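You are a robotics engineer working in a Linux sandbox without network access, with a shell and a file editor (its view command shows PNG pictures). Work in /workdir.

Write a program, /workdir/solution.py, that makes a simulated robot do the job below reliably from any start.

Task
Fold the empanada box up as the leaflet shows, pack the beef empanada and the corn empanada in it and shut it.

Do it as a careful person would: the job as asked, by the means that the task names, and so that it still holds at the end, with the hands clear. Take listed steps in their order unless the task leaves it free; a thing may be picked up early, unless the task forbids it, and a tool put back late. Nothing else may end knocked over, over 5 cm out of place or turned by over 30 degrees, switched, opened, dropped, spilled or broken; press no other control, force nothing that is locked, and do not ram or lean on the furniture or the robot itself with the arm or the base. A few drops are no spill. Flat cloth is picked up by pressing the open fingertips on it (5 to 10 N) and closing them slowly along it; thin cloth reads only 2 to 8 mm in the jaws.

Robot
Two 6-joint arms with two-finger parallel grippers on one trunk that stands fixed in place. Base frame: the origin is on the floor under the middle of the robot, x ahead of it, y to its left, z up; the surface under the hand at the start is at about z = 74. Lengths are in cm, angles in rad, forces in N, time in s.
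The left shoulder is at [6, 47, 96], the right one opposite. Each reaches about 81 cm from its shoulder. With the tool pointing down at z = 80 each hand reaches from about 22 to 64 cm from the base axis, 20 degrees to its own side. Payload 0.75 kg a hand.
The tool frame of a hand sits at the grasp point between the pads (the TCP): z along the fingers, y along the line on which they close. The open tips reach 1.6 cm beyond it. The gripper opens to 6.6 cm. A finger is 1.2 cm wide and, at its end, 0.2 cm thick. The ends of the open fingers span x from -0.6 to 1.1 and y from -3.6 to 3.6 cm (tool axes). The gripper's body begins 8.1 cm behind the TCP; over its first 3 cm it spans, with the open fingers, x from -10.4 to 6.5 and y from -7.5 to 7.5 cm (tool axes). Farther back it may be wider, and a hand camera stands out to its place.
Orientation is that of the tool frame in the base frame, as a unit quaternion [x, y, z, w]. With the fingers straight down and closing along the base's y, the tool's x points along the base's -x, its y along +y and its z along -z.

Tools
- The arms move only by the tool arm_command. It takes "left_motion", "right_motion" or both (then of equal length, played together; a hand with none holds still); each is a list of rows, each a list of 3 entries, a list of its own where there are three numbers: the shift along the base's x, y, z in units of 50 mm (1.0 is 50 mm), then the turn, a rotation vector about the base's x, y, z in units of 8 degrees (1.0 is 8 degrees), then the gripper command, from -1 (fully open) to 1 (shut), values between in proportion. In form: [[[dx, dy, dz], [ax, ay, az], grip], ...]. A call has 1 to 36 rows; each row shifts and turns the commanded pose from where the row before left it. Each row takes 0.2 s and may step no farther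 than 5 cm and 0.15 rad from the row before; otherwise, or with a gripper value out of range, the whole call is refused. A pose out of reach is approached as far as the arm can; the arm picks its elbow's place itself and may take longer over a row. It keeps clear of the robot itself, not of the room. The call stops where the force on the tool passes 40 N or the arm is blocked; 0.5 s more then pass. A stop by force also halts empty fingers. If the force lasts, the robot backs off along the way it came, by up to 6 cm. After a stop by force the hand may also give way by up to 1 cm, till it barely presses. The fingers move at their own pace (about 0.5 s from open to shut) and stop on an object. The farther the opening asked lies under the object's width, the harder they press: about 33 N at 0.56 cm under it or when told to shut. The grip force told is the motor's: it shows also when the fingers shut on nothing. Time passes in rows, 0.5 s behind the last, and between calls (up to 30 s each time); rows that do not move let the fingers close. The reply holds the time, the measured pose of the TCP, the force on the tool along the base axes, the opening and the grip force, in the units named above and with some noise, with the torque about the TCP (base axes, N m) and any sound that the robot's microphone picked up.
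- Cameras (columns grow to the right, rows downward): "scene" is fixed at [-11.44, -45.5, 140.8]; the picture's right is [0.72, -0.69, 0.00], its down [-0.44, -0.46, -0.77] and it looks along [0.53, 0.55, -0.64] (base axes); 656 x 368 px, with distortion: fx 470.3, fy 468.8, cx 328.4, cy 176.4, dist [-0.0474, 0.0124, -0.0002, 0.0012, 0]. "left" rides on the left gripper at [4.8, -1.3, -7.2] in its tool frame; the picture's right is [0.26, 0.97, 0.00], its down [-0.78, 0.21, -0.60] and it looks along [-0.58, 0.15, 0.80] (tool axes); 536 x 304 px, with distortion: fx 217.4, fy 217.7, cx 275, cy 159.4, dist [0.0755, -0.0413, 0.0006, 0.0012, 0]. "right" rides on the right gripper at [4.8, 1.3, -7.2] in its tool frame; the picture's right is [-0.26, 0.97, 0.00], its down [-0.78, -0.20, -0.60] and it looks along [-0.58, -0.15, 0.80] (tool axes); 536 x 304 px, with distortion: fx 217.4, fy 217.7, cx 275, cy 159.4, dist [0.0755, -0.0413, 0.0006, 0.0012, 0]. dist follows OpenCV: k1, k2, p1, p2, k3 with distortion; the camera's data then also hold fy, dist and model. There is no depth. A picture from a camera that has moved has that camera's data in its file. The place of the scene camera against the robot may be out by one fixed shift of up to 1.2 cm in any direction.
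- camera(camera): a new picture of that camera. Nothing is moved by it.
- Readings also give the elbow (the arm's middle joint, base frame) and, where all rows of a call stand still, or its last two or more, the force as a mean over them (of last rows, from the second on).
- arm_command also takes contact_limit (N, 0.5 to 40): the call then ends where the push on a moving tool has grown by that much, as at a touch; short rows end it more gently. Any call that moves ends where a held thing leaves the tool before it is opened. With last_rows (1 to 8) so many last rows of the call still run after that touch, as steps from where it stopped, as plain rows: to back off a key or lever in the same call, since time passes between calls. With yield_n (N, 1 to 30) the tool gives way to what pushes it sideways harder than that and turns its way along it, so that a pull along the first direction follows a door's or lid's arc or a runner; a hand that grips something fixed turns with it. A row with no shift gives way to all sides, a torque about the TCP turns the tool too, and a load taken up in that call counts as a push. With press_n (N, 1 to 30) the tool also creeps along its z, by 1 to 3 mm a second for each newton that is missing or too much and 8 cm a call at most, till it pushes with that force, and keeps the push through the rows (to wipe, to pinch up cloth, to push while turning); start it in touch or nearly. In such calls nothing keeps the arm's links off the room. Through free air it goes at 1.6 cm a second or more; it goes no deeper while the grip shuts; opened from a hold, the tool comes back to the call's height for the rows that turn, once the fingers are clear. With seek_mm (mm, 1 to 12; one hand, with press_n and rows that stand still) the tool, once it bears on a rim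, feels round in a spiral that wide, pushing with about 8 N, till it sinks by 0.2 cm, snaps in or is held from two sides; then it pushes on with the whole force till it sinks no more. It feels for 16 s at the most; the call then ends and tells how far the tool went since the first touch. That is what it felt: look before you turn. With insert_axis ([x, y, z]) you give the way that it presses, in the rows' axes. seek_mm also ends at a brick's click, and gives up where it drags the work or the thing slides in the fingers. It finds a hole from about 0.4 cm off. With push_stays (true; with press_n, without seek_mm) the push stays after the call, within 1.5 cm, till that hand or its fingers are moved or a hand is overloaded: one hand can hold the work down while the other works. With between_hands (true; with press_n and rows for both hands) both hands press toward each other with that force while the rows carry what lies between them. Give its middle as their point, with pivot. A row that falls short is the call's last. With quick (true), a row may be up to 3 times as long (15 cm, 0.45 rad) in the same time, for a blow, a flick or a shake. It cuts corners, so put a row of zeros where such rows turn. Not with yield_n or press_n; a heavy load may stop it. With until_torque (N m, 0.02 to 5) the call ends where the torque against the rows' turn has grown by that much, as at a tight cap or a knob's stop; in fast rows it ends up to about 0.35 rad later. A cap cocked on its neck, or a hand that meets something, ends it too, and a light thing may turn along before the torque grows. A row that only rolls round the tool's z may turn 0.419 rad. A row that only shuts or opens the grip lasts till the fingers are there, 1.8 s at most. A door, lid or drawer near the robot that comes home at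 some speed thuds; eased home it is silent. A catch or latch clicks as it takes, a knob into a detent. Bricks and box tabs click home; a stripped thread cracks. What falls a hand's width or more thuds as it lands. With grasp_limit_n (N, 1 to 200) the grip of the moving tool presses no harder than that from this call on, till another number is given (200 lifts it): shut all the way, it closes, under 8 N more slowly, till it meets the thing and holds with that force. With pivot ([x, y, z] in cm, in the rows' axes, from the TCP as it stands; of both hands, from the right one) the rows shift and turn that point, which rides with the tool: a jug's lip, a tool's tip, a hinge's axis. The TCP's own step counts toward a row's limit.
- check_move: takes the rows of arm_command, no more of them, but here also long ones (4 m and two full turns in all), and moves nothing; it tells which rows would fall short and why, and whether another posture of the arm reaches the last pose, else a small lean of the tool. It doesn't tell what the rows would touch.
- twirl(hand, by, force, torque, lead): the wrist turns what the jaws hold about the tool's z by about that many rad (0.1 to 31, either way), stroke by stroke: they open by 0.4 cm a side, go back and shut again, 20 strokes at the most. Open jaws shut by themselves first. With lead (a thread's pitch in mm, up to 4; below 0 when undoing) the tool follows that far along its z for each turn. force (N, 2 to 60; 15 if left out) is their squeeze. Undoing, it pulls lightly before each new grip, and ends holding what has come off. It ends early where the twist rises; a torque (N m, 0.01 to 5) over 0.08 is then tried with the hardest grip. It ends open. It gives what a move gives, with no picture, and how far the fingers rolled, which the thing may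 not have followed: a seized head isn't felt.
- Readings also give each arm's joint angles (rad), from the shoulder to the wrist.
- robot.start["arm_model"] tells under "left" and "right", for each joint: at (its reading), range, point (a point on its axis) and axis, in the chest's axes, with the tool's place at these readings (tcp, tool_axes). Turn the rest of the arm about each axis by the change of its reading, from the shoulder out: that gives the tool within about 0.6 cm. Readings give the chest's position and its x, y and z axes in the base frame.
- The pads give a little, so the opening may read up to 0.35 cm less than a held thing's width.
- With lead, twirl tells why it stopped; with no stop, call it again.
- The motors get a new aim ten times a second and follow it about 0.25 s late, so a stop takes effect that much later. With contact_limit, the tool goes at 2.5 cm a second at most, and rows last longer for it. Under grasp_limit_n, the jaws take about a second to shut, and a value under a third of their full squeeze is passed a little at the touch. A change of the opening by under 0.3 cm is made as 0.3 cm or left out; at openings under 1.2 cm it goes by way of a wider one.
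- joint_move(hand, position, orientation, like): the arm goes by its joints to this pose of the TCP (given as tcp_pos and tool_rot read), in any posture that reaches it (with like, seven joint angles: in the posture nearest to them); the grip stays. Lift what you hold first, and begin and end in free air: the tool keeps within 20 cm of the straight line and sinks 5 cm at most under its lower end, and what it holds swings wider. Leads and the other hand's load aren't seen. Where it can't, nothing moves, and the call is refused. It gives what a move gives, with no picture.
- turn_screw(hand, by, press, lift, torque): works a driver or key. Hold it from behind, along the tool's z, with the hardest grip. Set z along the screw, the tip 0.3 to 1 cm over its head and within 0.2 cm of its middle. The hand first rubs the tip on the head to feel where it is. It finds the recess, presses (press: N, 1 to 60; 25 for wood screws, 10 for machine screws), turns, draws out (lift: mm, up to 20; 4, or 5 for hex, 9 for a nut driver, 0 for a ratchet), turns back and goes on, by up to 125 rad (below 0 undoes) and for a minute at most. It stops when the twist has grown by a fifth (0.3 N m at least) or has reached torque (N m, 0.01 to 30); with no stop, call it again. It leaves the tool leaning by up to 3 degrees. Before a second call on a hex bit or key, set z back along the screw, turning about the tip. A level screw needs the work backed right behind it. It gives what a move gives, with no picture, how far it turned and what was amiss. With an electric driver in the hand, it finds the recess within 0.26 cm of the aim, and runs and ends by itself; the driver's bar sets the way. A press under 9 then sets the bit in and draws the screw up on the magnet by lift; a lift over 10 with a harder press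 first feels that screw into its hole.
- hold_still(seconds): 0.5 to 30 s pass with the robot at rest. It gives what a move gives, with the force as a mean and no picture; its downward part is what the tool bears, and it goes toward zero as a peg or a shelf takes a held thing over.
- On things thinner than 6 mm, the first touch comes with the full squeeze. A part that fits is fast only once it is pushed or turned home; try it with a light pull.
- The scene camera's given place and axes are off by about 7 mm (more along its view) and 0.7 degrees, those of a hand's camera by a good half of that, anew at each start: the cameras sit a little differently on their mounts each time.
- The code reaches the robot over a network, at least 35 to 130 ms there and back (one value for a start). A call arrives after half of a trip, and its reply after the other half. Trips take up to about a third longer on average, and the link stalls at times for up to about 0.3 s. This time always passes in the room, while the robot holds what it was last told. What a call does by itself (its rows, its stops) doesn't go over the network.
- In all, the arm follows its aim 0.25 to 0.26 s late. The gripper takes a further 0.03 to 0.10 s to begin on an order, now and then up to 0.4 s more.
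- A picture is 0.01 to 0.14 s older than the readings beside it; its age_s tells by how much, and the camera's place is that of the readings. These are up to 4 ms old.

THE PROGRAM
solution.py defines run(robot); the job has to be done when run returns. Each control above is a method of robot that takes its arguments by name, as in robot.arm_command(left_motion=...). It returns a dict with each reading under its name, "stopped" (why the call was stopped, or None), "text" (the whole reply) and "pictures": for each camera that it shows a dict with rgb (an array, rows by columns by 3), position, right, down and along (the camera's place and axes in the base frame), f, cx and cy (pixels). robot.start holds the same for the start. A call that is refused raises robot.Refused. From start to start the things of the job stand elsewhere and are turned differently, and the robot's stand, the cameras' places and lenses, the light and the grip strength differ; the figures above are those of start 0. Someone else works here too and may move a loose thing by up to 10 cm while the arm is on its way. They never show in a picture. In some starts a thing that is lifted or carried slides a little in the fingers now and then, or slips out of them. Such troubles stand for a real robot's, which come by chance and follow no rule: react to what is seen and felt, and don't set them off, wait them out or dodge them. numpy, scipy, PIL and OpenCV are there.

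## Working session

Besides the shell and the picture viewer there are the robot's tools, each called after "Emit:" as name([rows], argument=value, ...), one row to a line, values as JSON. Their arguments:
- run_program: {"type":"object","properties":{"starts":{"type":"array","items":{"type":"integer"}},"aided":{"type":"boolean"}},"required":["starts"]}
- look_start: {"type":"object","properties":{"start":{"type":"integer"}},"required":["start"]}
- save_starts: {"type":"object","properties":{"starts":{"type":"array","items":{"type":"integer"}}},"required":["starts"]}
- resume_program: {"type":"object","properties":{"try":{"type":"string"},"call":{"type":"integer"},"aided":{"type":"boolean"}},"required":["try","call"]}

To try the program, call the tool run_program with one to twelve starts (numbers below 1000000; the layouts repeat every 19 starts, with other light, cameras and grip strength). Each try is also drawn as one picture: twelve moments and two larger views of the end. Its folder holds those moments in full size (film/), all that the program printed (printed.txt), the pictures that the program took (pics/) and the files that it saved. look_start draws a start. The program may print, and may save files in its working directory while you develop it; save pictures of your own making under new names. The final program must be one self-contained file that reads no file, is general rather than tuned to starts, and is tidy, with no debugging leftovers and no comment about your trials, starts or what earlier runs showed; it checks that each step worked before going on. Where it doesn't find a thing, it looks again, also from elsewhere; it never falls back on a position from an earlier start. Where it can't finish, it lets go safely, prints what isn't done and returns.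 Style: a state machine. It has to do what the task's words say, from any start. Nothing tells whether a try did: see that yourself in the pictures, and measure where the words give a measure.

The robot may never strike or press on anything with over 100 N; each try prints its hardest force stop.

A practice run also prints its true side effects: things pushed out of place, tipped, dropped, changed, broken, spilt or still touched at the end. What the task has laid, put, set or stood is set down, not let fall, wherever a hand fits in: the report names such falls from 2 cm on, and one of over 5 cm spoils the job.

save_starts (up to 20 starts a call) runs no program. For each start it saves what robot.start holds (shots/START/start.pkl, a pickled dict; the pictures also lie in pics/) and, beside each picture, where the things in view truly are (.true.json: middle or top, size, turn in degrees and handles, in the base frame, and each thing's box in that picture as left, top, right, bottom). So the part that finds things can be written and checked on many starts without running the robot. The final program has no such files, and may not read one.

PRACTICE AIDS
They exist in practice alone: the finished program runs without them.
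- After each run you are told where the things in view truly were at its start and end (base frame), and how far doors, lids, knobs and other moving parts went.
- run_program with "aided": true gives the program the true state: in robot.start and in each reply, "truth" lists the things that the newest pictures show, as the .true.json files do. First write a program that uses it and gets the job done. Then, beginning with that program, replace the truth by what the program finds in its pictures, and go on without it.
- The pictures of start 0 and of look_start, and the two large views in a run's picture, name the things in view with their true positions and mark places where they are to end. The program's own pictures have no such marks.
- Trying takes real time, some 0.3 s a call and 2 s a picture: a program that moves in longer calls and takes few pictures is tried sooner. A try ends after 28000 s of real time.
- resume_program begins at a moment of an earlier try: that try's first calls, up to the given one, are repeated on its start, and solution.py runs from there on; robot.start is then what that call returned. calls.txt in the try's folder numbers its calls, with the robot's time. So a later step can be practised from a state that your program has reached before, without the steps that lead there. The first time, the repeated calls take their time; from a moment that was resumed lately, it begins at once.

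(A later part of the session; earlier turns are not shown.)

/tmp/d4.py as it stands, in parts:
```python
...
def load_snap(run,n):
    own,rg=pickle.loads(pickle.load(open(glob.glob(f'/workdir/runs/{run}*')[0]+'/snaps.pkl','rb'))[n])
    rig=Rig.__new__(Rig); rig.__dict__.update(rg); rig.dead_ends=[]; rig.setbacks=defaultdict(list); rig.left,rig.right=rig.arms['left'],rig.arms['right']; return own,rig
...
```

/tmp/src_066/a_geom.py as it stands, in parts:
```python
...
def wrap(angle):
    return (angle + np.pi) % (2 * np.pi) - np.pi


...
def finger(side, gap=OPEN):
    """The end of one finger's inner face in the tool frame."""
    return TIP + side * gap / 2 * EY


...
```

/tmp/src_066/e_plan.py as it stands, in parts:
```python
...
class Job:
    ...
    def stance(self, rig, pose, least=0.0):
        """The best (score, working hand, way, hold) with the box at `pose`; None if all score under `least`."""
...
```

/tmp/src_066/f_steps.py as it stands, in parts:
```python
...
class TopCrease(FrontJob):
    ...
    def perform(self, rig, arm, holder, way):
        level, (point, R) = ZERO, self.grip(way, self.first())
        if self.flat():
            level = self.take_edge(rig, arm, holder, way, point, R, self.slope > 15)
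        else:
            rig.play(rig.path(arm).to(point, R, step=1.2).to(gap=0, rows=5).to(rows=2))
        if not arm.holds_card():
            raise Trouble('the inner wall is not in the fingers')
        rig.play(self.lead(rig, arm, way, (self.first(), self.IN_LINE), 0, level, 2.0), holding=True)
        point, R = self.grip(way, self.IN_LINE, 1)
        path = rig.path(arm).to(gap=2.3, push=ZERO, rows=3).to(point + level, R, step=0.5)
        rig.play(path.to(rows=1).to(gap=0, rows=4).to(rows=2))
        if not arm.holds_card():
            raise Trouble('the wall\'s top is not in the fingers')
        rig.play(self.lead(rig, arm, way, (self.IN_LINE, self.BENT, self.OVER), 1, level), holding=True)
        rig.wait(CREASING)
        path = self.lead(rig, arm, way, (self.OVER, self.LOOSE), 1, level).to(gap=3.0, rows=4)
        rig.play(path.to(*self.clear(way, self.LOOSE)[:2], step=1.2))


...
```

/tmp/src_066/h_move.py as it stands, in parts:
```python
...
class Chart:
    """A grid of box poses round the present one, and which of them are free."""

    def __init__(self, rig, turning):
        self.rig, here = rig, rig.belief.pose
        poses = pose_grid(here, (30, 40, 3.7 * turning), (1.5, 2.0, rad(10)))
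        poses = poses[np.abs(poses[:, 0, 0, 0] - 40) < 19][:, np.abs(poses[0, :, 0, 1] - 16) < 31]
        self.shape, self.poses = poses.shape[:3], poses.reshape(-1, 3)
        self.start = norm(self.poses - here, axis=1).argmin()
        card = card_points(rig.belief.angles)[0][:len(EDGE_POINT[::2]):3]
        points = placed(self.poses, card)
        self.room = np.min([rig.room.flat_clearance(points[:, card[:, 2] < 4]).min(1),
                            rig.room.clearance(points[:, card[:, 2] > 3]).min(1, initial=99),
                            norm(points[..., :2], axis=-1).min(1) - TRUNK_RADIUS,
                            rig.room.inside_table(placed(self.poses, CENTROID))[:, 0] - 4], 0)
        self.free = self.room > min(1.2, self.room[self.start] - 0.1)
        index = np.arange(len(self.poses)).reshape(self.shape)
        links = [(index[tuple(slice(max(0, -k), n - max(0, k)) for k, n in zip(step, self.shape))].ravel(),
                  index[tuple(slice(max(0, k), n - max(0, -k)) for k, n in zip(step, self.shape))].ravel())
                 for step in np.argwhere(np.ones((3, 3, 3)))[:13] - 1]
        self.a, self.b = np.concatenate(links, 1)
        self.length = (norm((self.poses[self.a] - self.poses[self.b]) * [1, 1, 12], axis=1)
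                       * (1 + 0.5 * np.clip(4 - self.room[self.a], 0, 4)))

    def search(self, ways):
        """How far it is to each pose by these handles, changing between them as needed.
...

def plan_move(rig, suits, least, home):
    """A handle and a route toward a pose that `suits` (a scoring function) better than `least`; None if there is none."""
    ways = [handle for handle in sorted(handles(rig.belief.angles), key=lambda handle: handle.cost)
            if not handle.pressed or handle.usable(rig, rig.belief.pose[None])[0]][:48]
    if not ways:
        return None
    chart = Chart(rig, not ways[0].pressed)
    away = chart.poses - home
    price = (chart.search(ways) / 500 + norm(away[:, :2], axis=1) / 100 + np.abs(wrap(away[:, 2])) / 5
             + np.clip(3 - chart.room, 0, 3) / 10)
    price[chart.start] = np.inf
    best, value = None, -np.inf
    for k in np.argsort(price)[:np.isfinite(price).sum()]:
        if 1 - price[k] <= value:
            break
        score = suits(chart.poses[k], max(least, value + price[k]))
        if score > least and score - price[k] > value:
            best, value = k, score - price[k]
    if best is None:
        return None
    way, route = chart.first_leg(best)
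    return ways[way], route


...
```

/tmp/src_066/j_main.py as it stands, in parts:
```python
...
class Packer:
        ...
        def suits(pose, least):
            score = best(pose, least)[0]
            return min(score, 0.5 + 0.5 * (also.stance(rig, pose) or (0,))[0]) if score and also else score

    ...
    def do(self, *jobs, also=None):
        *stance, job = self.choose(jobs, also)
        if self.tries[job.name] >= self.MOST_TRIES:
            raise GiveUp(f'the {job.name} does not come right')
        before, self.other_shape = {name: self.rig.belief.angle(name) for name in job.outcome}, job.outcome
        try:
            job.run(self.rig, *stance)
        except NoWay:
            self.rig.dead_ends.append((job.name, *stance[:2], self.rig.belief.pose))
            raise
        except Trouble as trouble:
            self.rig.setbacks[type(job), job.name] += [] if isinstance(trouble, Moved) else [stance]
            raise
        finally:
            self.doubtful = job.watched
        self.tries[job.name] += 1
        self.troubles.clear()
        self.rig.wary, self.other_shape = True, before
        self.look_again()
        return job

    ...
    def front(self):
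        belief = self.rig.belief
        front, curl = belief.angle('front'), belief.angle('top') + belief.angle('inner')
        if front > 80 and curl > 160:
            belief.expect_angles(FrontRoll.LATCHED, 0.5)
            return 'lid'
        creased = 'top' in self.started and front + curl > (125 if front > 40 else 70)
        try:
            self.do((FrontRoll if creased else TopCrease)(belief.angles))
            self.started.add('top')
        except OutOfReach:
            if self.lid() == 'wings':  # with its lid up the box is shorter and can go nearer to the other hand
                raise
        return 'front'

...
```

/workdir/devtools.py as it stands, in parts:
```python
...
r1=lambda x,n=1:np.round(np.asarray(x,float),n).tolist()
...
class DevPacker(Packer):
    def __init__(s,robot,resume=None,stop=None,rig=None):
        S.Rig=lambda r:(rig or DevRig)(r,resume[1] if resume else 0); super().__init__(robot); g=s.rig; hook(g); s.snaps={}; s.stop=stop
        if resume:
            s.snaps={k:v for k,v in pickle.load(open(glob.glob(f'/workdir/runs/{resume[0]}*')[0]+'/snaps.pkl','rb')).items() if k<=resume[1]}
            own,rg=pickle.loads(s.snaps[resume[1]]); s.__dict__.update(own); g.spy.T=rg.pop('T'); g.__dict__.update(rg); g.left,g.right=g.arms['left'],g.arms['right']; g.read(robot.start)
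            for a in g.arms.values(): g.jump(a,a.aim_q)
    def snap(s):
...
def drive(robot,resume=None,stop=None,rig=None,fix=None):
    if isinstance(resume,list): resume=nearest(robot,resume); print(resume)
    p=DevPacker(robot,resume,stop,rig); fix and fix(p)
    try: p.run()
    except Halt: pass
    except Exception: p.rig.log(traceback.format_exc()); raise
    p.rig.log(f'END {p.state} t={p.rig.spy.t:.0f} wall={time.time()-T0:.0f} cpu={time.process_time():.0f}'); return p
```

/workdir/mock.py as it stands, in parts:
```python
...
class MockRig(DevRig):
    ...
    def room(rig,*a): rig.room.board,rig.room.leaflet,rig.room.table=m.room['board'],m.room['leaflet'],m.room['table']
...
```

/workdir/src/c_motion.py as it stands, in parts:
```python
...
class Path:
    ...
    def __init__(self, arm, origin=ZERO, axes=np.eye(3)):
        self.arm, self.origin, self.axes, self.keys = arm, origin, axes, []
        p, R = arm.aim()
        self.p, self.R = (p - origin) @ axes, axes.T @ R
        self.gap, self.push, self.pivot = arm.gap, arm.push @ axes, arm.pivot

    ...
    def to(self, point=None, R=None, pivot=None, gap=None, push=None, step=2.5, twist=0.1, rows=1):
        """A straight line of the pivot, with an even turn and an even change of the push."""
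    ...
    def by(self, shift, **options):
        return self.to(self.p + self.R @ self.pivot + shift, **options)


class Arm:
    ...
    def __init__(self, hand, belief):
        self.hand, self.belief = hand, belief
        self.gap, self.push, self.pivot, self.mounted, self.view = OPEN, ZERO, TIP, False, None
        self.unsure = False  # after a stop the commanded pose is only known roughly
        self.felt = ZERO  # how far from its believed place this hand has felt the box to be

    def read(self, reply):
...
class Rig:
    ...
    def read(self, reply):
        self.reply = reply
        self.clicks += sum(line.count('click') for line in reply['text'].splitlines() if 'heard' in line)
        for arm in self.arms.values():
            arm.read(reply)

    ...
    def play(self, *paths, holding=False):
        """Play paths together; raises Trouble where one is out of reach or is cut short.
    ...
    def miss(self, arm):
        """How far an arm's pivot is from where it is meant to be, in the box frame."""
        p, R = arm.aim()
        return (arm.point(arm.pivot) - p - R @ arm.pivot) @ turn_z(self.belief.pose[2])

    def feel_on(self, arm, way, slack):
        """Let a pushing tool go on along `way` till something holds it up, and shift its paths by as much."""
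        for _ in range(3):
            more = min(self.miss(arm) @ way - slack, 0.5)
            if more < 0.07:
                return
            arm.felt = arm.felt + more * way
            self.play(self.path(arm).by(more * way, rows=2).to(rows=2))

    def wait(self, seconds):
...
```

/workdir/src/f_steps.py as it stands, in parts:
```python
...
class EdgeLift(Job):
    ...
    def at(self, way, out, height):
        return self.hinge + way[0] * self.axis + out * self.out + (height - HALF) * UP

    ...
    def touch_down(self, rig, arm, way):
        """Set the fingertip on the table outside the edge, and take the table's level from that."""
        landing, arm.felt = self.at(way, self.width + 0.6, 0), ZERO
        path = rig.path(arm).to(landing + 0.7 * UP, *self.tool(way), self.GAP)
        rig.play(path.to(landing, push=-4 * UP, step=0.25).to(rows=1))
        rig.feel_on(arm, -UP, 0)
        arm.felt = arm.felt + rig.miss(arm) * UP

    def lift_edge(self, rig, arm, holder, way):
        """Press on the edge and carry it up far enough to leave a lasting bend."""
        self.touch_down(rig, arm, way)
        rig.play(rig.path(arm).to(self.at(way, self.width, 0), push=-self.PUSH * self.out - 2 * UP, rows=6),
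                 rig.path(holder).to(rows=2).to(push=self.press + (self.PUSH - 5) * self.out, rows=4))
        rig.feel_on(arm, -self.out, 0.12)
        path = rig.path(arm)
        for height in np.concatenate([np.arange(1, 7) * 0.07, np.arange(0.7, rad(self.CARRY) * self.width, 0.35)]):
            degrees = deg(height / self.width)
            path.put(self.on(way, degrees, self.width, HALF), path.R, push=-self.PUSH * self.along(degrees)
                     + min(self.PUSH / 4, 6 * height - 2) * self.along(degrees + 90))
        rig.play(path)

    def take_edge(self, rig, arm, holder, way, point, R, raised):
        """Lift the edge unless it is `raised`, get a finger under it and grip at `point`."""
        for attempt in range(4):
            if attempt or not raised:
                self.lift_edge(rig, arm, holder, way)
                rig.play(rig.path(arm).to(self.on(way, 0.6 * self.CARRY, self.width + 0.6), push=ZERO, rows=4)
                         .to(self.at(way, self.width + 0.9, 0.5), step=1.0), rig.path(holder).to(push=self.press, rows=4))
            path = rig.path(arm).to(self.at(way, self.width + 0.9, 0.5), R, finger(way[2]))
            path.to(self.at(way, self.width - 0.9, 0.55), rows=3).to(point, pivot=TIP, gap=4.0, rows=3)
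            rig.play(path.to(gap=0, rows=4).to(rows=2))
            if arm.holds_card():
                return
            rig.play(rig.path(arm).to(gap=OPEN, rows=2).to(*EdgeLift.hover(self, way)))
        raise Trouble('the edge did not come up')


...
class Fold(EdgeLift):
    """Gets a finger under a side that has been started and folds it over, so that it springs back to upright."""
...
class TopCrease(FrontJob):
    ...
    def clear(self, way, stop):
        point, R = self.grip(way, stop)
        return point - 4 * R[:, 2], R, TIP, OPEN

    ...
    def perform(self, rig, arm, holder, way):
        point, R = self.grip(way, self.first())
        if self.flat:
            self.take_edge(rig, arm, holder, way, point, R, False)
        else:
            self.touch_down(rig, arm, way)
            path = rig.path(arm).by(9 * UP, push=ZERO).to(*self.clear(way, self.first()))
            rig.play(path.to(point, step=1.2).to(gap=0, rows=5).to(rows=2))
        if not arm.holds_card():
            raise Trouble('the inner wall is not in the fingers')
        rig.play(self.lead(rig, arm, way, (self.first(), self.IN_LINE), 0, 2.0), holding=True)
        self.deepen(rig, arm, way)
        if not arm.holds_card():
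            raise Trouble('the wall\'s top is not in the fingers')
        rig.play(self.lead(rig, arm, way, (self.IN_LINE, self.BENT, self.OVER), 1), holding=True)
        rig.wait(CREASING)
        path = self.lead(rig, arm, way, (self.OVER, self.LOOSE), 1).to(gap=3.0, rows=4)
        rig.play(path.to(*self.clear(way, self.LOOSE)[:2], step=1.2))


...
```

```bash
cd /workdir && cat > /tmp/ed.py <<'E'
def sub(f,a,b,n=1):
    f='/workdir/src/'+f if '/' not in f else f
    s=open(f).read(); assert s.count(a)>=1,(f,a)
    if n==1: assert s.count(a)==1,(f,a,s.count(a))
    open(f,'w').write(s.replace(a,b))
E
python3 - <<'E'
import sys; sys.path.insert(0,'/tmp')
from ed import sub
sub('c_motion.py','''        for _ in range(3):
            more = min(self.miss(arm) @ way - slack, 0.5)
            if more < 0.07:
                return
            arm.felt = arm.felt + more * way
            self.play(self.path(arm).by(more * way, rows=2).to(rows=2))
''','''        before = arm.felt
        for _ in range(3):
            more = min(self.miss(arm) @ way - slack, 0.5)
            if more < 0.07:
                return
            arm.felt = arm.felt + more * way
            self.play(self.path(arm).by(more * way, rows=2).to(rows=2))
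        arm.felt = before
''')
sub('f_steps.py','''        self.touch_down(rig, arm, way)
        rig.play(rig.path(arm).to(self.at(way, self.width, 0), push''','''        rig.play(rig.path(arm).to(self.at(way, self.width, 0), push''')
sub('f_steps.py','''        for attempt in range(4):
            if attempt''','''        for attempt in range(4):
            self.touch_down(rig, arm, way)
            if attempt''')
sub('f_steps.py','''            path = rig.path(arm).to(self.at(way, self.width + 0.9, 0.5), R, finger(way[2]))
''','''            path = rig.path(arm).to(self.at(way, self.width + 0.9, 0.5), R, finger(way[2]), push=ZERO)
''')
sub('f_steps.py','''        self.lift_edge(rig, arm, holder, way)
        path = rig.path(arm)
        for degrees in (36,''','''        self.touch_down(rig, arm, way)
        self.lift_edge(rig, arm, holder, way)
        path = rig.path(arm)
        for degrees in (36,''')
sub('f_steps.py',"point, R, False)","point, R, self.slope > 15)")
sub('j_main.py','''            self.do((FrontRoll if creased else TopCrease)(belief.angles))
            self.started.add('top')
''','''            self.do((FrontRoll if creased else TopCrease)(belief.angles))
            self.started = self.started - {'top'} if creased else self.started | {'top'}
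''')
sub('j_main.py','''        self.tries[job.name] += 1
        self.troubles.clear()
''','''        self.tries[job.name] += 1
        self.rig.setbacks[type(job), job.name].append(stance)  # should it be needed again, this way has not done it
        self.troubles.clear()
''')
sub('h_move.py','''    def __init__(self, rig, turning):''','''    def __init__(self, rig, turning, squeeze):''')
sub('h_move.py','''"""A grid of box poses round the present one, and which of them are free."""''','''"""A grid of box poses round the present one; free are those with room, or with at most `squeeze` less than now."""''')
sub('h_move.py',"self.room[self.start] - 0.1)","self.room[self.start] - squeeze)")
sub('h_move.py',"""* (1 + 0.5 * np.clip(4 - self.room[self.a], 0, 4)))""","""* np.interp(self.room[[self.a, self.b]].min(0), (-3, 0, 4), (30, 3, 1)))""")
sub('h_move.py','''def plan_move(rig, suits, least, home):
    """A handle and a route toward a pose that `suits` (a scoring function) better than `least`; None if there is none."""''','''def plan_move(rig, suits, least, home, squeeze=0.1):
    """A handle and a route toward a pose that `suits` (a scoring function) better than `least`, or None."""''')
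sub('h_move.py','''    chart = Chart(rig, not ways[0].pressed)
    away = chart.poses - home
    price = (chart.search(ways) / 500 + norm(away[:, :2], axis=1) / 100 + np.abs(wrap(away[:, 2])) / 5
             + np.clip(3 - chart.room, 0, 3) / 10)
''','''    chart = Chart(rig, not ways[0].pressed, squeeze)
    away, cramp = chart.poses - home, np.maximum(3 + ways[0].pressed - chart.room, 0) / 10
    price = chart.search(ways) / 500 + norm(away[:, :2], axis=1) / 100 + np.abs(wrap(away[:, 2])) / 5 + cramp
''')
sub('h_move.py','''        score = suits(chart.poses[k], max(least, value + price[k]))
        if score > least and score - price[k] > value:
            best, value = k, score - price[k]
    if best is None:
        return None
''','''        needed = max(least + cramp[k] * (least > 0), value + price[k])
        score = suits(chart.poses[k], needed)
        if score > needed:
            best, value = k, score - price[k]
    if best is None:
        return plan_move(rig, suits, least, home, squeeze + 1) if least == 0 and squeeze < 2 else None
''')
E
cat > /tmp/d4b.py <<'E'
import sys; sys.path.insert(0,'/workdir'); sys.path.insert(0,'/tmp')
from d4 import *
own,rig=load_snap('066_start4',108)
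j=Fold('side-',rig.belief.angles)
t=time.time(); h,route=plan_move(rig,lambda p,l:(j.stance(rig,p,l) or (0,))[0],0,j.home); print(time.time()-t,h.hand,h.point,[(*r1(p[:2]),round(deg(p[2]))) for p in route])
E
python3 /tmp/d4b.py; cat /tmp/mockall.txt | cut -c1-200
```

```text
3.446427345275879 left [ 8.15 -3.5   1.8 ] [(39.2, 11.7, 146), (39.2, 13.7, 146), (37.7, 15.7, 156), (37.7, 17.7, 156), (37.7, 19.7, 156), (36.2, 21.7, 166), (36.2, 23.7, 166), (34.7, 25.7, 176)]
                                                                 ^^^^^^^^^^^^^^^^^^^
                                                                 ^^^^^^^^^^^^^^^^^^^
                                                                 ^^^^^^^^^^^^^^^^^^^
                                                                 ^^^^^^^^^^^^^^^^^^^
                                                                 ^^^^^^^^^^^^^^^^^^^
                                                                 ^^^^^^^^^^^^^^^^^^^
                                                                 ^^^^^^^^^^^^^^^^^^^
                                                                 ^^^^^^^^^^^^^^^^^^^
                                                                 ^^^^^^^^^^^^^^^^^^^
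                                                                 ^^^^^^^^^^^^^^^^^^^
                                                                 ^^^^^^^^^^^^^^^^^^^
                                                                 ^^^^^^^^^^^^^^^^^^^
                                                                 ^^^^^^^^^^^^^^^^^^^
                                                                 ^^^^^^^^^^^^^^^^^^^
                                                                 ^^^^^^^^^^^^^^^^^^^
                                                                 ^^^^^^^^^^^^^^^^^^^
                                                                 ^^^^^^^^^^^^^^^^^^^
                                                                 ^^^^^^^^^^^^^^^^^^^
                                                                 ^^^^^^^^^^^^^^^^^^^
                                        ~~~~~~~~~^^^^^^^^^^^^^^^^^^^^^^^^^^^^^^^^^^^^^^^^^^^^^^^^^^^^^^
                                        ~~~~~~~~~^^^^^^^^^^^^^^^^^^^^^^^^^^^^^^^^^^^^^^^^^^^^^^^^^^^^^^
                                        ~~~~~~~~~^^^^^^^^^^^^^^^^^^^^^^^^^^^^^^^^^^^^^^^^^^^^^^^^^^^^^^
                                        ~~~~~~~~~^^^^^^^^^^^^^^^^^^^^^^^^^^^^^^^^^^^^^^^^^^^^^^^^^^^^^^
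                             ~~~~~~~~~~~~~~^^^^^^^^^^^
                             ~~~~~~~~~~~~~~^^^^^^^^^^^
                             ~~~~~~~~~~~~~~^^^^^^^^^^^
                             ~~~~~~~~~~~~~~^^^^^^^^^^^
                             ~~~~~~~~~~~~~~^^^^^^^^^^^
                             ~~~~~~~~~~~~~~^^^^^^^^^^^
                             ~~~~~~~~~~~~~~^^^^^^^^^^^
                             ~~~~~~~~~~~~~~^^^^^^^^^^^
                             ~~~~~~~~~~~~~~^^^^^^^^^^^
                             ~~~~~~~~~~~~~~^^^^^^^^^^^
                             ~~~~~~~~~~~~~~^^^^^^^^^^^
                             ~~~~~~~~~~~~~~^^^^^^^^^^^
                             ~~~~~~~~~~~~~~^^^^^^^^^^^
                             ~~~~~~~~~~~~~~^^^^^^^^^^^
                             ~~~~~~~~~~~~~~^^^^^^^^^^^
                             ~~~~~~~~~~~~~~^^^^^^^^^^^
                             ~~~~~~~~~~~~~~^^^^^^^^^^^
                             ~~~~~~~~~~~~~~^^^^^^^^^^^
                             ~~~~~~~~~~~~~~^^^^^^^^^^^
                   ~~~~~~~~~~~^^^^^^^^^^^^
                   ~~~~~~~~~~~^^^^^^^^^^^^
                   ~~~~~~~~~~~^^^^^^^^^^^^
                   ~~~~~~~~~~~^^^^^^^^^^^^
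                   ~~~~~~~~~~~^^^^^^^^^^^^
                   ~~~~~~~~~~~^^^^^^^^^^^^
                   ~~~~~~~~~~~^^^^^^^^^^^^
                   ~~~~~~~~~~~^^^^^^^^^^^^
                   ~~~~~~~~~~~^^^^^^^^^^^^
                   ~~~~~~~~~~~^^^^^^^^^^^^
                   ~~~~~~~~~~~^^^^^^^^^^^^
                   ~~~~~~~~~~~^^^^^^^^^^^^
                   ~~~~~~~~~~~^^^^^^^^^^^^
                   ~~~~~~~~~~~^^^^^^^^^^^^
                   ~~~~~~~~~~~^^^^^^^^^^^^
                   ~~~~~~~~~~~^^^^^^^^^^^^
                   ~~~~~~~~~~~^^^^^^^^^^^^
                   ~~~~~~~~~~~^^^^^^^^^^^^
                   ~~~~~~~~~~~^^^^^^^^^^^^
                 ~~~~~~~~~^^
                 ~~~~~~~~~^^
                 ~~~~~~~~~^^
                 ~~~~~~~~~^^
                 ~~~~~~~~~^^
                 ~~~~~~~~~^^
                 ~~~~~~~~~^^
                 ~~~~~~~~~^^
                 ~~~~~~~~~^^
                 ~~~~~~~~~^^
                 ~~~~~~~~~^^
                 ~~~~~~~~~^^
                 ~~~~~~~~~^^
                 ~~~~~~~~~^^
                 ~~~~~~~~~^^
                 ~~~~~~~~~^^
                 ~~~~~~~~~^^
                 ~~~~~~~~~^^
                 ~~~~~~~~~^^
                ~~~~~~~~~~~~^^
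                ~~~~~~~~~~~~^^
                ~~~~~~~~~~~~^^
                ~~~~~~~~~~~~^^
                ~~~~~~~~~~~~^^
                ~~~~~~~~~~~~^^
                ~~~~~~~~~~~~^^
                ~~~~~~~~~~~~^^
                ~~~~~~~~~~~~^^
                ~~~~~~~~~~~~^^
                ~~~~~~~~~~~~^^
                ~~~~~~~~~~~~^^
                ~~~~~~~~~~~~^^
                ~~~~~~~~~~~~^^
                ~~~~~~~~~~~~^^
                ~~~~~~~~~~~~^^
                ~~~~~~~~~~~~^^
                ~~~~~~~~~~~~^^
                ~~~~~~~~~~~~^^
            ~~~~^^^^^^^^^^^^^
            ~~~~^^^^^^^^^^^^^
            ~~~~^^^^^^^^^^^^^
            ~~~~^^^^^^^^^^^^^
            ~~~~^^^^^^^^^^^^^^^^^
            ~~~~^^^^^^^^^^^^^^^^^
            ~~~~^^^^^^^^^^^^^^^^^
            ~~~~^^^^^^^^^^^^^^^^^
            ~~~~^^^^^^^^^^^^^^^^^
            ~~~~^^^^^^^^^^^^^^^^^
            ~~~~^^^^^^^^^^^^^^^^^
            ~~~~^^^^^^^^^^^^^^^^^
            ~~~~^^^^^^^^^^^^^^^^^
            ~~~~^^^^^^^^^^^^^^^^^
            ~~~~^^^^^^^^^^^^^^^^^
            ~~~~^^^^^^^^^^^^^^^^^
            ~~~~^^^^^^^^^^^^^^^^^
            ~~~~^^^^^^^^^^^^^^^^^
            ~~~~^^^^^^^^^^^^^^^^^
           ~~~~~~~~~~~~~~~~~~~~~~~~~^^
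           ~~~~~~~~~~~~~~~~~~~~~~~~~^^
           ~~~~~~~~~~~~~~~~~~~~~~~~~^^
           ~~~~~~~~~~~~~~~~~~~~~~~~~^^
           ~~~~~~~~~~~~~~~~~~~~~~~~~^^
           ~~~~~~~~~~~~~~~~~~~~~~~~~^^
           ~~~~~~~~~~~~~~~~~~~~~~~~~^^
           ~~~~~~~~~~~~~~~~~~~~~~~~~^^
           ~~~~~~~~~~~~~~~~~~~~~~~~~^^
           ~~~~~~~~~~~~~~~~~~~~~~~~~^^
           ~~~~~~~~~~~~~~~~~~~~~~~~~^^
           ~~~~~~~~~~~~~~~~~~~~~~~~~^^
           ~~~~~~~~~~~~~~~~~~~~~~~~~^^
           ~~~~~~~~~~~~~~~~~~~~~~~~~^^
           ~~~~~~~~~~~~~~~~~~~~~~~~~^^
           ~~~~~~~~~~~~~~~~~~~~~~~~~^^
           ~~~~~~~~~~~~~~~~~~~~~~~~~^^
           ~~~~~~~~~~~~~~~~~~~~~~~~~^^
           ~~~~~~~~~~~~~~~~~~~~~~~~~^^
         ~~~~~^^
         ~~~~~^^
         ~~~~~^^
         ~~~~~^^
         ~~~~~^^
         ~~~~~^^
         ~~~~~^^
         ~~~~~^^
         ~~~~~^^
         ~~~~~^^
         ~~~~~^^
         ~~~~~^^
         ~~~~~^^
         ~~~~~^^
         ~~~~~^^
         ~~~~~^^
         ~~~~~^^
         ~~~~~^^
         ~~~~~^^
    *stance, job = self.choose(jobs, also)
    *stance, job = self.choose(jobs, also)
    *stance, job = self.choose(jobs, also)
    *stance, job = self.choose(jobs, also)
    *stance, job = self.choose(jobs, also)
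    *stance, job = self.choose(jobs, also)
    *stance, job = self.choose(jobs, also)
    *stance, job = self.choose(jobs, also)
    *stance, job = self.choose(jobs, also)
    *stance, job = self.choose(jobs, also)
    *stance, job = self.choose(jobs, also)
    *stance, job = self.choose(jobs, also)
    *stance, job = self.choose(jobs, also)
    *stance, job = self.choose(jobs, also)
    *stance, job = self.choose(jobs, also)
    *stance, job = self.choose(jobs, also)
    *stance, job = self.choose(jobs, also)
    *stance, job = self.choose(jobs, also)
    *stance, job = self.choose(jobs, also)
    move = score < self.GOOD_ENOUGH and plan_move(rig, suits, score + 0.15 * (score > 0), jobs[0].home)
    move = score < self.GOOD_ENOUGH and plan_move(rig, suits, score + 0.15 * (score > 0), jobs[0].home)
    move = score < self.GOOD_ENOUGH and plan_move(rig, suits, score + 0.15 * (score > 0), jobs[0].home)
    move = score < self.GOOD_ENOUGH and plan_move(rig, suits, score + 0.15 * (score > 0), jobs[0].home)
    p=drive(m,rig=MockRig,stop=lambda p:sum(p.troubles.values())>=2); sys.stdout=out
    p=drive(m,rig=MockRig,stop=lambda p:sum(p.troubles.values())>=2); sys.stdout=out
    p=drive(m,rig=MockRig,stop=lambda p:sum(p.troubles.values())>=2); sys.stdout=out
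    p=drive(m,rig=MockRig,stop=lambda p:sum(p.troubles.values())>=2); sys.stdout=out
    p=drive(m,rig=MockRig,stop=lambda p:sum(p.troubles.values())>=2); sys.stdout=out
    p=drive(m,rig=MockRig,stop=lambda p:sum(p.troubles.values())>=2); sys.stdout=out
    p=drive(m,rig=MockRig,stop=lambda p:sum(p.troubles.values())>=2); sys.stdout=out
    p=drive(m,rig=MockRig,stop=lambda p:sum(p.troubles.values())>=2); sys.stdout=out
    p=drive(m,rig=MockRig,stop=lambda p:sum(p.troubles.values())>=2); sys.stdout=out
    p=drive(m,rig=MockRig,stop=lambda p:sum(p.troubles.values())>=2); sys.stdout=out
    p=drive(m,rig=MockRig,stop=lambda p:sum(p.troubles.values())>=2); sys.stdout=out
    p=drive(m,rig=MockRig,stop=lambda p:sum(p.troubles.values())>=2); sys.stdout=out
    p=drive(m,rig=MockRig,stop=lambda p:sum(p.troubles.values())>=2); sys.stdout=out
    p=drive(m,rig=MockRig,stop=lambda p:sum(p.troubles.values())>=2); sys.stdout=out
    p=drive(m,rig=MockRig,stop=lambda p:sum(p.troubles.values())>=2); sys.stdout=out
    p=drive(m,rig=MockRig,stop=lambda p:sum(p.troubles.values())>=2); sys.stdout=out
    p=drive(m,rig=MockRig,stop=lambda p:sum(p.troubles.values())>=2); sys.stdout=out
    p=drive(m,rig=MockRig,stop=lambda p:sum(p.troubles.values())>=2); sys.stdout=out
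    p=drive(m,rig=MockRig,stop=lambda p:sum(p.troubles.values())>=2); sys.stdout=out
    return getattr(self, self.state)()
    return getattr(self, self.state)()
    return getattr(self, self.state)()
    return getattr(self, self.state)()
    return getattr(self, self.state)()
    return getattr(self, self.state)()
    return getattr(self, self.state)()
    return getattr(self, self.state)()
    return getattr(self, self.state)()
    return getattr(self, self.state)()
    return getattr(self, self.state)()
    return getattr(self, self.state)()
    return getattr(self, self.state)()
    return getattr(self, self.state)()
    return getattr(self, self.state)()
    return getattr(self, self.state)()
    return getattr(self, self.state)()
    return getattr(self, self.state)()
    return getattr(self, self.state)()
    return max(options, key=lambda option: option[0] - 0.2 * len(option[-1].setbacks(rig)), default=(0,))
    return max(options, key=lambda option: option[0] - 0.2 * len(option[-1].setbacks(rig)), default=(0,))
    return max(options, key=lambda option: option[0] - 0.2 * len(option[-1].setbacks(rig)), default=(0,))
    return max(options, key=lambda option: option[0] - 0.2 * len(option[-1].setbacks(rig)), default=(0,))
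    return max(options, key=lambda option: option[0] - 0.2 * len(option[-1].setbacks(rig)), default=(0,))
    return max(options, key=lambda option: option[0] - 0.2 * len(option[-1].setbacks(rig)), default=(0,))
    return max(options, key=lambda option: option[0] - 0.2 * len(option[-1].setbacks(rig)), default=(0,))
    return max(options, key=lambda option: option[0] - 0.2 * len(option[-1].setbacks(rig)), default=(0,))
    return max(options, key=lambda option: option[0] - 0.2 * len(option[-1].setbacks(rig)), default=(0,))
    return max(options, key=lambda option: option[0] - 0.2 * len(option[-1].setbacks(rig)), default=(0,))
    return max(options, key=lambda option: option[0] - 0.2 * len(option[-1].setbacks(rig)), default=(0,))
    return max(options, key=lambda option: option[0] - 0.2 * len(option[-1].setbacks(rig)), default=(0,))
    return max(options, key=lambda option: option[0] - 0.2 * len(option[-1].setbacks(rig)), default=(0,))
    return max(options, key=lambda option: option[0] - 0.2 * len(option[-1].setbacks(rig)), default=(0,))
    return max(options, key=lambda option: option[0] - 0.2 * len(option[-1].setbacks(rig)), default=(0,))
    return max(options, key=lambda option: option[0] - 0.2 * len(option[-1].setbacks(rig)), default=(0,))
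    return max(options, key=lambda option: option[0] - 0.2 * len(option[-1].setbacks(rig)), default=(0,))
    return max(options, key=lambda option: option[0] - 0.2 * len(option[-1].setbacks(rig)), default=(0,))
    return max(options, key=lambda option: option[0] - 0.2 * len(option[-1].setbacks(rig)), default=(0,))
    return max(options, key=lambda option: option[0] - 0.2 * len(option[-1].setbacks(rig)), default=(0,))
    return max(options, key=lambda option: option[0] - 0.2 * len(option[-1].setbacks(rig)), default=(0,))
    return max(options, key=lambda option: option[0] - 0.2 * len(option[-1].setbacks(rig)), default=(0,))
    return max(options, key=lambda option: option[0] - 0.2 * len(option[-1].setbacks(rig)), default=(0,))
    return max(options, key=lambda option: option[0] - 0.2 * len(option[-1].setbacks(rig)), default=(0,))
    return max(options, key=lambda option: option[0] - 0.2 * len(option[-1].setbacks(rig)), default=(0,))
    return max(options, key=lambda option: option[0] - 0.2 * len(option[-1].setbacks(rig)), default=(0,))
    return max(options, key=lambda option: option[0] - 0.2 * len(option[-1].setbacks(rig)), default=(0,))
    return max(options, key=lambda option: option[0] - 0.2 * len(option[-1].setbacks(rig)), default=(0,))
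    return max(options, key=lambda option: option[0] - 0.2 * len(option[-1].setbacks(rig)), default=(0,))
    return max(options, key=lambda option: option[0] - 0.2 * len(option[-1].setbacks(rig)), default=(0,))
    return max(options, key=lambda option: option[0] - 0.2 * len(option[-1].setbacks(rig)), default=(0,))
    return max(options, key=lambda option: option[0] - 0.2 * len(option[-1].setbacks(rig)), default=(0,))
    return max(options, key=lambda option: option[0] - 0.2 * len(option[-1].setbacks(rig)), default=(0,))
    return max(options, key=lambda option: option[0] - 0.2 * len(option[-1].setbacks(rig)), default=(0,))
    return max(options, key=lambda option: option[0] - 0.2 * len(option[-1].setbacks(rig)), default=(0,))
    return max(options, key=lambda option: option[0] - 0.2 * len(option[-1].setbacks(rig)), default=(0,))
    return max(options, key=lambda option: option[0] - 0.2 * len(option[-1].setbacks(rig)), default=(0,))
    return max(options, key=lambda option: option[0] - 0.2 * len(option[-1].setbacks(rig)), default=(0,))
    score = best(pose, least)[0]
    score = best(pose, least)[0]
    score = best(pose, least)[0]
    score = best(pose, least)[0]
    score = best(rig.belief.pose)[0]
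    score = best(rig.belief.pose)[0]
    score = best(rig.belief.pose)[0]
    score = best(rig.belief.pose)[0]
    score = best(rig.belief.pose)[0]
    score = best(rig.belief.pose)[0]
    score = best(rig.belief.pose)[0]
    score = best(rig.belief.pose)[0]
    score = best(rig.belief.pose)[0]
< truncated lines 270-331 >
...,hold,job=r; b=s.rig.belief
    t=time.process_time(); r=super().choose(jobs,also); hand,way,hold,job=r; b=s.rig.belief
    t=time.process_time(); r=super().choose(jobs,also); hand,way,hold,job=r; b=s.rig.belief
    t=time.process_time(); r=super().choose(jobs,also); hand,way,hold,job=r; b=s.rig.belief
    t=time.process_time(); r=super().choose(jobs,also); hand,way,hold,job=r; b=s.rig.belief
    t=time.process_time(); r=super().choose(jobs,also); hand,way,hold,job=r; b=s.rig.belief
    try: p.run()
    try: p.run()
    try: p.run()
    try: p.run()
    try: p.run()
    try: p.run()
    try: p.run()
    try: p.run()
    try: p.run()
    try: p.run()
    try: p.run()
    try: p.run()
    try: p.run()
    try: p.run()
    try: p.run()
    try: p.run()
    try: p.run()
    try: p.run()
    try: p.run()
    try: return super().step()
    try: return super().step()
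    try: return super().step()
    try: return super().step()
    try: return super().step()
    try: return super().step()
    try: return super().step()
    try: return super().step()
    try: return super().step()
    try: return super().step()
    try: return super().step()
    try: return super().step()
    try: return super().step()
    try: return super().step()
    try: return super().step()
    try: return super().step()
    try: return super().step()
    try: return super().step()
    try: return super().step()
    ~~~~~~~^^^^^^^^^^^^^^^^^^^^^^^^^^^^^^^^^^^
    ~~~~~~~^^^^^^^^^^^^^^^^^^^^^^^^^^^^^^^^^^^
    ~~~~~~~^^^^^^^^^^^^^^^^^^^^^^^^^^^^^^^^^^^
    ~~~~~~~^^^^^^^^^^^^^^^^^^^^^^^^^^^^^^^^^^^
    ~~~~~~~^^^^^^^^^^^^^^^^^^^^^^^^^^^^^^^^^^^
    ~~~~~~~^^^^^^^^^^^^^^^^^^^^^^^^^^^^^^^^^^^
    ~~~~~~~^^^^^^^^^^^^^^^^^^^^^^^^^^^^^^^^^^^
    ~~~~~~~^^^^^^^^^^^^^^^^^^^^^^^^^^^^^^^^^^^
    ~~~~~~~^^^^^^^^^^^^^^^^^^^^^^^^^^^^^^^^^^^
    ~~~~~~~^^^^^^^^^^^^^^^^^^^^^^^^^^^^^^^^^^^
    ~~~~~~~^^^^^^^^^^^^^^^^^^^^^^^^^^^^^^^^^^^
    ~~~~~~~^^^^^^^^^^^^^^^^^^^^^^^^^^^^^^^^^^^
    ~~~~~~~^^^^^^^^^^^^^^^^^^^^^^^^^^^^^^^^^^^
    ~~~~~~~^^^^^^^^^^^^^^^^^^^^^^^^^^^^^^^^^^^
    ~~~~~~~^^^^^^^^^^^^^^^^^^^^^^^^^^^^^^^^^^^
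    ~~~~~~~^^^^^^^^^^^^^^^^^^^^^^^^^^^^^^^^^^^
    ~~~~~~~^^^^^^^^^^^^^^^^^^^^^^^^^^^^^^^^^^^
    ~~~~~~~^^^^^^^^^^^^^^^^^^^^^^^^^^^^^^^^^^^
    ~~~~~~~^^^^^^^^^^^^^^^^^^^^^^^^^^^^^^^^^^^
  File "/workdir/devtools.py", line 110, in step
  File "/workdir/devtools.py", line 110, in step
  File "/workdir/devtools.py", line 110, in step
  File "/workdir/devtools.py", line 110, in step
  File "/workdir/devtools.py", line 110, in step
  File "/workdir/devtools.py", line 110, in step
  File "/workdir/devtools.py", line 110, in step
  File "/workdir/devtools.py", line 110, in step
  File "/workdir/devtools.py", line 110, in step
  File "/workdir/devtools.py", line 110, in step
  File "/workdir/devtools.py", line 110, in step
  File "/workdir/devtools.py", line 110, in step
  File "/workdir/devtools.py", line 110, in step
  File "/workdir/devtools.py", line 110, in step
  File "/workdir/devtools.py", line 110, in step
  File "/workdir/devtools.py", line 110, in step
  File "/workdir/devtools.py", line 110, in step
  File "/workdir/devtools.py", line 110, in step
  File "/workdir/devtools.py", line 110, in step
  File "/workdir/devtools.py", line 113, in choose
  File "/workdir/devtools.py", line 113, in choose
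  File "/workdir/devtools.py", line 113, in choose
  File "/workdir/devtools.py", line 113, in choose
  File "/workdir/devtools.py", line 113, in choose
  File "/workdir/devtools.py", line 113, in choose
  File "/workdir/devtools.py", line 113, in choose
  File "/workdir/devtools.py", line 113, in choose
  File "/workdir/devtools.py", line 113, in choose
  File "/workdir/devtools.py", line 113, in choose
  File "/workdir/devtools.py", line 113, in choose
  File "/workdir/devtools.py", line 113, in choose
  File "/workdir/devtools.py", line 113, in choose
  File "/workdir/devtools.py", line 113, in choose
  File "/workdir/devtools.py", line 113, in choose
  File "/workdir/devtools.py", line 113, in choose
  File "/workdir/devtools.py", line 113, in choose
  File "/workdir/devtools.py", line 113, in choose
  File "/workdir/devtools.py", line 113, in choose
  File "/workdir/devtools.py", line 124, in drive
  File "/workdir/devtools.py", line 124, in drive
  File "/workdir/devtools.py", line 124, in drive
  File "/workdir/devtools.py", line 124, in drive
  File "/workdir/devtools.py", line 124, in drive
  File "/workdir/devtools.py", line 124, in drive
  File "/workdir/devtools.py", line 124, in drive
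  File "/workdir/devtools.py", line 124, in drive
  File "/workdir/devtools.py", line 124, in drive
  File "/workdir/devtools.py", line 124, in drive
  File "/workdir/devtools.py", line 124, in drive
  File "/workdir/devtools.py", line 124, in drive
  File "/workdir/devtools.py", line 124, in drive
  File "/workdir/devtools.py", line 124, in drive
  File "/workdir/devtools.py", line 124, in drive
  File "/workdir/devtools.py", line 124, in drive
  File "/workdir/devtools.py", line 124, in drive
  File "/workdir/devtools.py", line 124, in drive
  File "/workdir/devtools.py", line 124, in drive
  File "/workdir/mock.py", line 47, in <module>
  File "/workdir/mock.py", line 47, in <module>
  File "/workdir/mock.py", line 47, in <module>
  File "/workdir/mock.py", line 47, in <module>
  File "/workdir/mock.py", line 47, in <module>
  File "/workdir/mock.py", line 47, in <module>
  File "/workdir/mock.py", line 47, in <module>
  File "/workdir/mock.py", line 47, in <module>
  File "/workdir/mock.py", line 47, in <module>
  File "/workdir/mock.py", line 47, in <module>
  File "/workdir/mock.py", line 47, in <module>
  File "/workdir/mock.py", line 47, in <module>
  File "/workdir/mock.py", line 47, in <module>
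  File "/workdir/mock.py", line 47, in <module>
  File "/workdir/mock.py", line 47, in <module>
  File "/workdir/mock.py", line 47, in <module>
  File "/workdir/mock.py", line 47, in <module>
  File "/workdir/mock.py", line 47, in <module>
  File "/workdir/mock.py", line 47, in <module>
  File "/workdir/src/h_move.py", line 115, in plan_move
  File "/workdir/src/h_move.py", line 115, in plan_move
  File "/workdir/src/h_move.py", line 115, in plan_move
  File "/workdir/src/h_move.py", line 115, in plan_move
  File "/workdir/src/j_main.py", line 110, in do
  File "/workdir/src/j_main.py", line 110, in do
  File "/workdir/src/j_main.py", line 110, in do
  File "/workdir/src/j_main.py", line 110, in do
  File "/workdir/src/j_main.py", line 110, in do
  File "/workdir/src/j_main.py", line 110, in do
  File "/workdir/src/j_main.py", line 110, in do
  File "/workdir/src/j_main.py", line 110, in do
  File "/workdir/src/j_main.py", line 110, in do
  File "/workdir/src/j_main.py", line 110, in do
  File "/workdir/src/j_main.py", line 110, in do
  File "/workdir/src/j_main.py", line 110, in do
  File "/workdir/src/j_main.py", line 110, in do
  File "/workdir/src/j_main.py", line 110, in do
  File "/workdir/src/j_main.py", line 110, in do
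  File "/workdir/src/j_main.py", line 110, in do
  File "/workdir/src/j_main.py", line 110, in do
  File "/workdir/src/j_main.py", line 110, in do
  File "/workdir/src/j_main.py", line 110, in do
  File "/workdir/src/j_main.py", line 224, in pack
  File "/workdir/src/j_main.py", line 224, in pack
  File "/workdir/src/j_main.py", line 224, in pack
  File "/workdir/src/j_main.py", line 224, in pack
  File "/workdir/src/j_main.py", line 224, in pack
  File "/workdir/src/j_main.py", line 224, in pack
  File "/workdir/src/j_main.py", line 224, in pack
  File "/workdir/src/j_main.py", line 224, in pack
  File "/workdir/src/j_main.py", line 224, in pack
  File "/workdir/src/j_main.py", line 224, in pack
  File "/workdir/src/j_main.py", line 224, in pack
  File "/workdir/src/j_main.py", line 224, in pack
  File "/workdir/src/j_main.py", line 224, in pack
  File "/workdir/src/j_main.py", line 224, in pack
  File "/workdir/src/j_main.py", line 224, in pack
  File "/workdir/src/j_main.py", line 224, in pack
  File "/workdir/src/j_main.py", line 224, in pack
  File "/workdir/src/j_main.py", line 224, in pack
  File "/workdir/src/j_main.py", line 224, in pack
  File "/workdir/src/j_main.py", line 48, in run
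  File "/workdir/src/j_main.py", line 48, in run
  File "/workdir/src/j_main.py", line 48, in run
  File "/workdir/src/j_main.py", line 48, in run
  File "/workdir/src/j_main.py", line 48, in run
  File "/workdir/src/j_main.py", line 48, in run
  File "/workdir/src/j_main.py", line 48, in run
  File "/workdir/src/j_main.py", line 48, in run
  File "/workdir/src/j_main.py", line 48, in run
  File "/workdir/src/j_main.py", line 48, in run
  File "/workdir/src/j_main.py", line 48, in run
  File "/workdir/src/j_main.py", line 48, in run
  File "/workdir/src/j_main.py", line 48, in run
  File "/workdir/src/j_main.py", line 48, in run
  File "/workdir/src/j_main.py", line 48, in run
  File "/workdir/src/j_main.py", line 48, in run
  File "/workdir/src/j_main.py", line 48, in run
  File "/workdir/src/j_main.py", line 48, in run
  File "/workdir/src/j_main.py", line 48, in run
  File "/workdir/src/j_main.py", line 64, in step
  File "/workdir/src/j_main.py", line 64, in step
  File "/workdir/src/j_main.py", line 64, in step
  File "/workdir/src/j_main.py", line 64, in step
  File "/workdir/src/j_main.py", line 64, in step
  File "/workdir/src/j_main.py", line 64, in step
  File "/workdir/src/j_main.py", line 64, in step
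  File "/workdir/src/j_main.py", line 64, in step
  File "/workdir/src/j_main.py", line 64, in step
  File "/workdir/src/j_main.py", line 64, in step
  File "/workdir/src/j_main.py", line 64, in step
  File "/workdir/src/j_main.py", line 64, in step
  File "/workdir/src/j_main.py", line 64, in step
  File "/workdir/src/j_main.py", line 64, in step
  File "/workdir/src/j_main.py", line 64, in step
  File "/workdir/src/j_main.py", line 64, in step
  File "/workdir/src/j_main.py", line 64, in step
  File "/workdir/src/j_main.py", line 64, in step
  File "/workdir/src/j_main.py", line 64, in step
  File "/workdir/src/j_main.py", line 90, in <lambda>
  File "/workdir/src/j_main.py", line 90, in <lambda>
  File "/workdir/src/j_main.py", line 90, in <lambda>
  File "/workdir/src/j_main.py", line 90, in <lambda>
  File "/workdir/src/j_main.py", line 90, in <lambda>
  File "/workdir/src/j_main.py", line 90, in <lambda>
  File "/workdir/src/j_main.py", line 90, in <lambda>
  File "/workdir/src/j_main.py", line 90, in <lambda>
  File "/workdir/src/j_main.py", line 90, in <lambda>
  File "/workdir/src/j_main.py", line 90, in <lambda>
  File "/workdir/src/j_main.py", line 90, in <lambda>
  File "/workdir/src/j_main.py", line 90, in <lambda>
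  File "/workdir/src/j_main.py", line 90, in <lambda>
  File "/workdir/src/j_main.py", line 90, in <lambda>
  File "/workdir/src/j_main.py", line 90, in <lambda>
  File "/workdir/src/j_main.py", line 90, in <lambda>
  File "/workdir/src/j_main.py", line 90, in <lambda>
  File "/workdir/src/j_main.py", line 90, in <lambda>
  File "/workdir/src/j_main.py", line 90, in <lambda>
  File "/workdir/src/j_main.py", line 90, in best
  File "/workdir/src/j_main.py", line 90, in best
  File "/workdir/src/j_main.py", line 90, in best
  File "/workdir/src/j_main.py", line 90, in best
  File "/workdir/src/j_main.py", line 90, in best
  File "/workdir/src/j_main.py", line 90, in best
  File "/workdir/src/j_main.py", line 90, in best
  File "/workdir/src/j_main.py", line 90, in best
  File "/workdir/src/j_main.py", line 90, in best
  File "/workdir/src/j_main.py", line 90, in best
  File "/workdir/src/j_main.py", line 90, in best
  File "/workdir/src/j_main.py", line 90, in best
  File "/workdir/src/j_main.py", line 90, in best
  File "/workdir/src/j_main.py", line 90, in best
  File "/workdir/src/j_main.py", line 90, in best
  File "/workdir/src/j_main.py", line 90, in best
  File "/workdir/src/j_main.py", line 90, in best
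  File "/workdir/src/j_main.py", line 90, in best
  File "/workdir/src/j_main.py", line 90, in best
  File "/workdir/src/j_main.py", line 93, in suits
  File "/workdir/src/j_main.py", line 93, in suits
  File "/workdir/src/j_main.py", line 93, in suits
  File "/workdir/src/j_main.py", line 93, in suits
  File "/workdir/src/j_main.py", line 97, in choose
  File "/workdir/src/j_main.py", line 97, in choose
  File "/workdir/src/j_main.py", line 97, in choose
  File "/workdir/src/j_main.py", line 97, in choose
  File "/workdir/src/j_main.py", line 97, in choose
  File "/workdir/src/j_main.py", line 97, in choose
  File "/workdir/src/j_main.py", line 97, in choose
  File "/workdir/src/j_main.py", line 97, in choose
  File "/workdir/src/j_main.py", line 97, in choose
  File "/workdir/src/j_main.py", line 97, in choose
  File "/workdir/src/j_main.py", line 97, in choose
  File "/workdir/src/j_main.py", line 97, in choose
  File "/workdir/src/j_main.py", line 97, in choose
  File "/workdir/src/j_main.py", line 97, in choose
  File "/workdir/src/j_main.py", line 97, in choose
  File "/workdir/src/j_main.py", line 98, in choose
  File "/workdir/src/j_main.py", line 98, in choose
  File "/workdir/src/j_main.py", line 98, in choose
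  File "/workdir/src/j_main.py", line 98, in choose
AttributeError: 'Pack' object has no attribute 'setbacks'
AttributeError: 'Pack' object has no attribute 'setbacks'
AttributeError: 'Pack' object has no attribute 'setbacks'
AttributeError: 'Pack' object has no attribute 'setbacks'
AttributeError: 'Pack' object has no attribute 'setbacks'
AttributeError: 'Pack' object has no attribute 'setbacks'
AttributeError: 'Pack' object has no attribute 'setbacks'
AttributeError: 'Pack' object has no attribute 'setbacks'
AttributeError: 'Pack' object has no attribute 'setbacks'
AttributeError: 'Pack' object has no attribute 'setbacks'
AttributeError: 'Pack' object has no attribute 'setbacks'
AttributeError: 'Pack' object has no attribute 'setbacks'
AttributeError: 'Pack' object has no attribute 'setbacks'
AttributeError: 'Pack' object has no attribute 'setbacks'
AttributeError: 'Pack' object has no attribute 'setbacks'
AttributeError: 'Pack' object has no attribute 'setbacks'
AttributeError: 'Pack' object has no attribute 'setbacks'
AttributeError: 'Pack' object has no attribute 'setbacks'
AttributeError: 'Pack' object has no attribute 'setbacks'
Traceback (most recent call last):
Traceback (most recent call last):
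Traceback (most recent call last):
Traceback (most recent call last):
Traceback (most recent call last):
Traceback (most recent call last):
Traceback (most recent call last):
Traceback (most recent call last):
Traceback (most recent call last):
Traceback (most recent call last):
Traceback (most recent call last):
Traceback (most recent call last):
Traceback (most recent call last):
Traceback (most recent call last):
Traceback (most recent call last):
Traceback (most recent call last):
Traceback (most recent call last):
Traceback (most recent call last):
Traceback (most recent call last):
```

```bash
cd /workdir && rm /tmp/mockall.txt && sed -i "s/for a in g.arms.values(): g.jump(a,a.aim_q)/for a in g.arms.values(): a.felt=ZERO; g.jump(a,a.aim_q)/" devtools.py && python3 mock.py 11 2>&1 | tail -3 | cut -c1-250 && (nohup ./mockall >/dev/null 2>&1 &) ; cat > solution.py <<'E'
import sys; sys.path.insert(0,'/workdir')
from devtools import *
def run(robot):
    def fix(p): p.started.discard('top')
    drive(robot,resume=('066_start11',390),fix=fix,stop=lambda p:p.state!='front' or p.tries['front']>=3 or sum(p.troubles.values())>=2)
E
```

```text
11 done 1285s 571c 128p cpu71 M Sil0.6 M Fol0.8 M Sil0.7 M Fol0.9 Ear1.0 Eal1.0 M Eal1.0 Eal1.0 M Tol0.0 Frl0.0 M M M Lil0.9 Wil1.0 Wil1.0 M Wir1.0 Wir1.0 M Flr1.0 M Bal1.0 Par1.0 Par1.0 Shl0.5
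```

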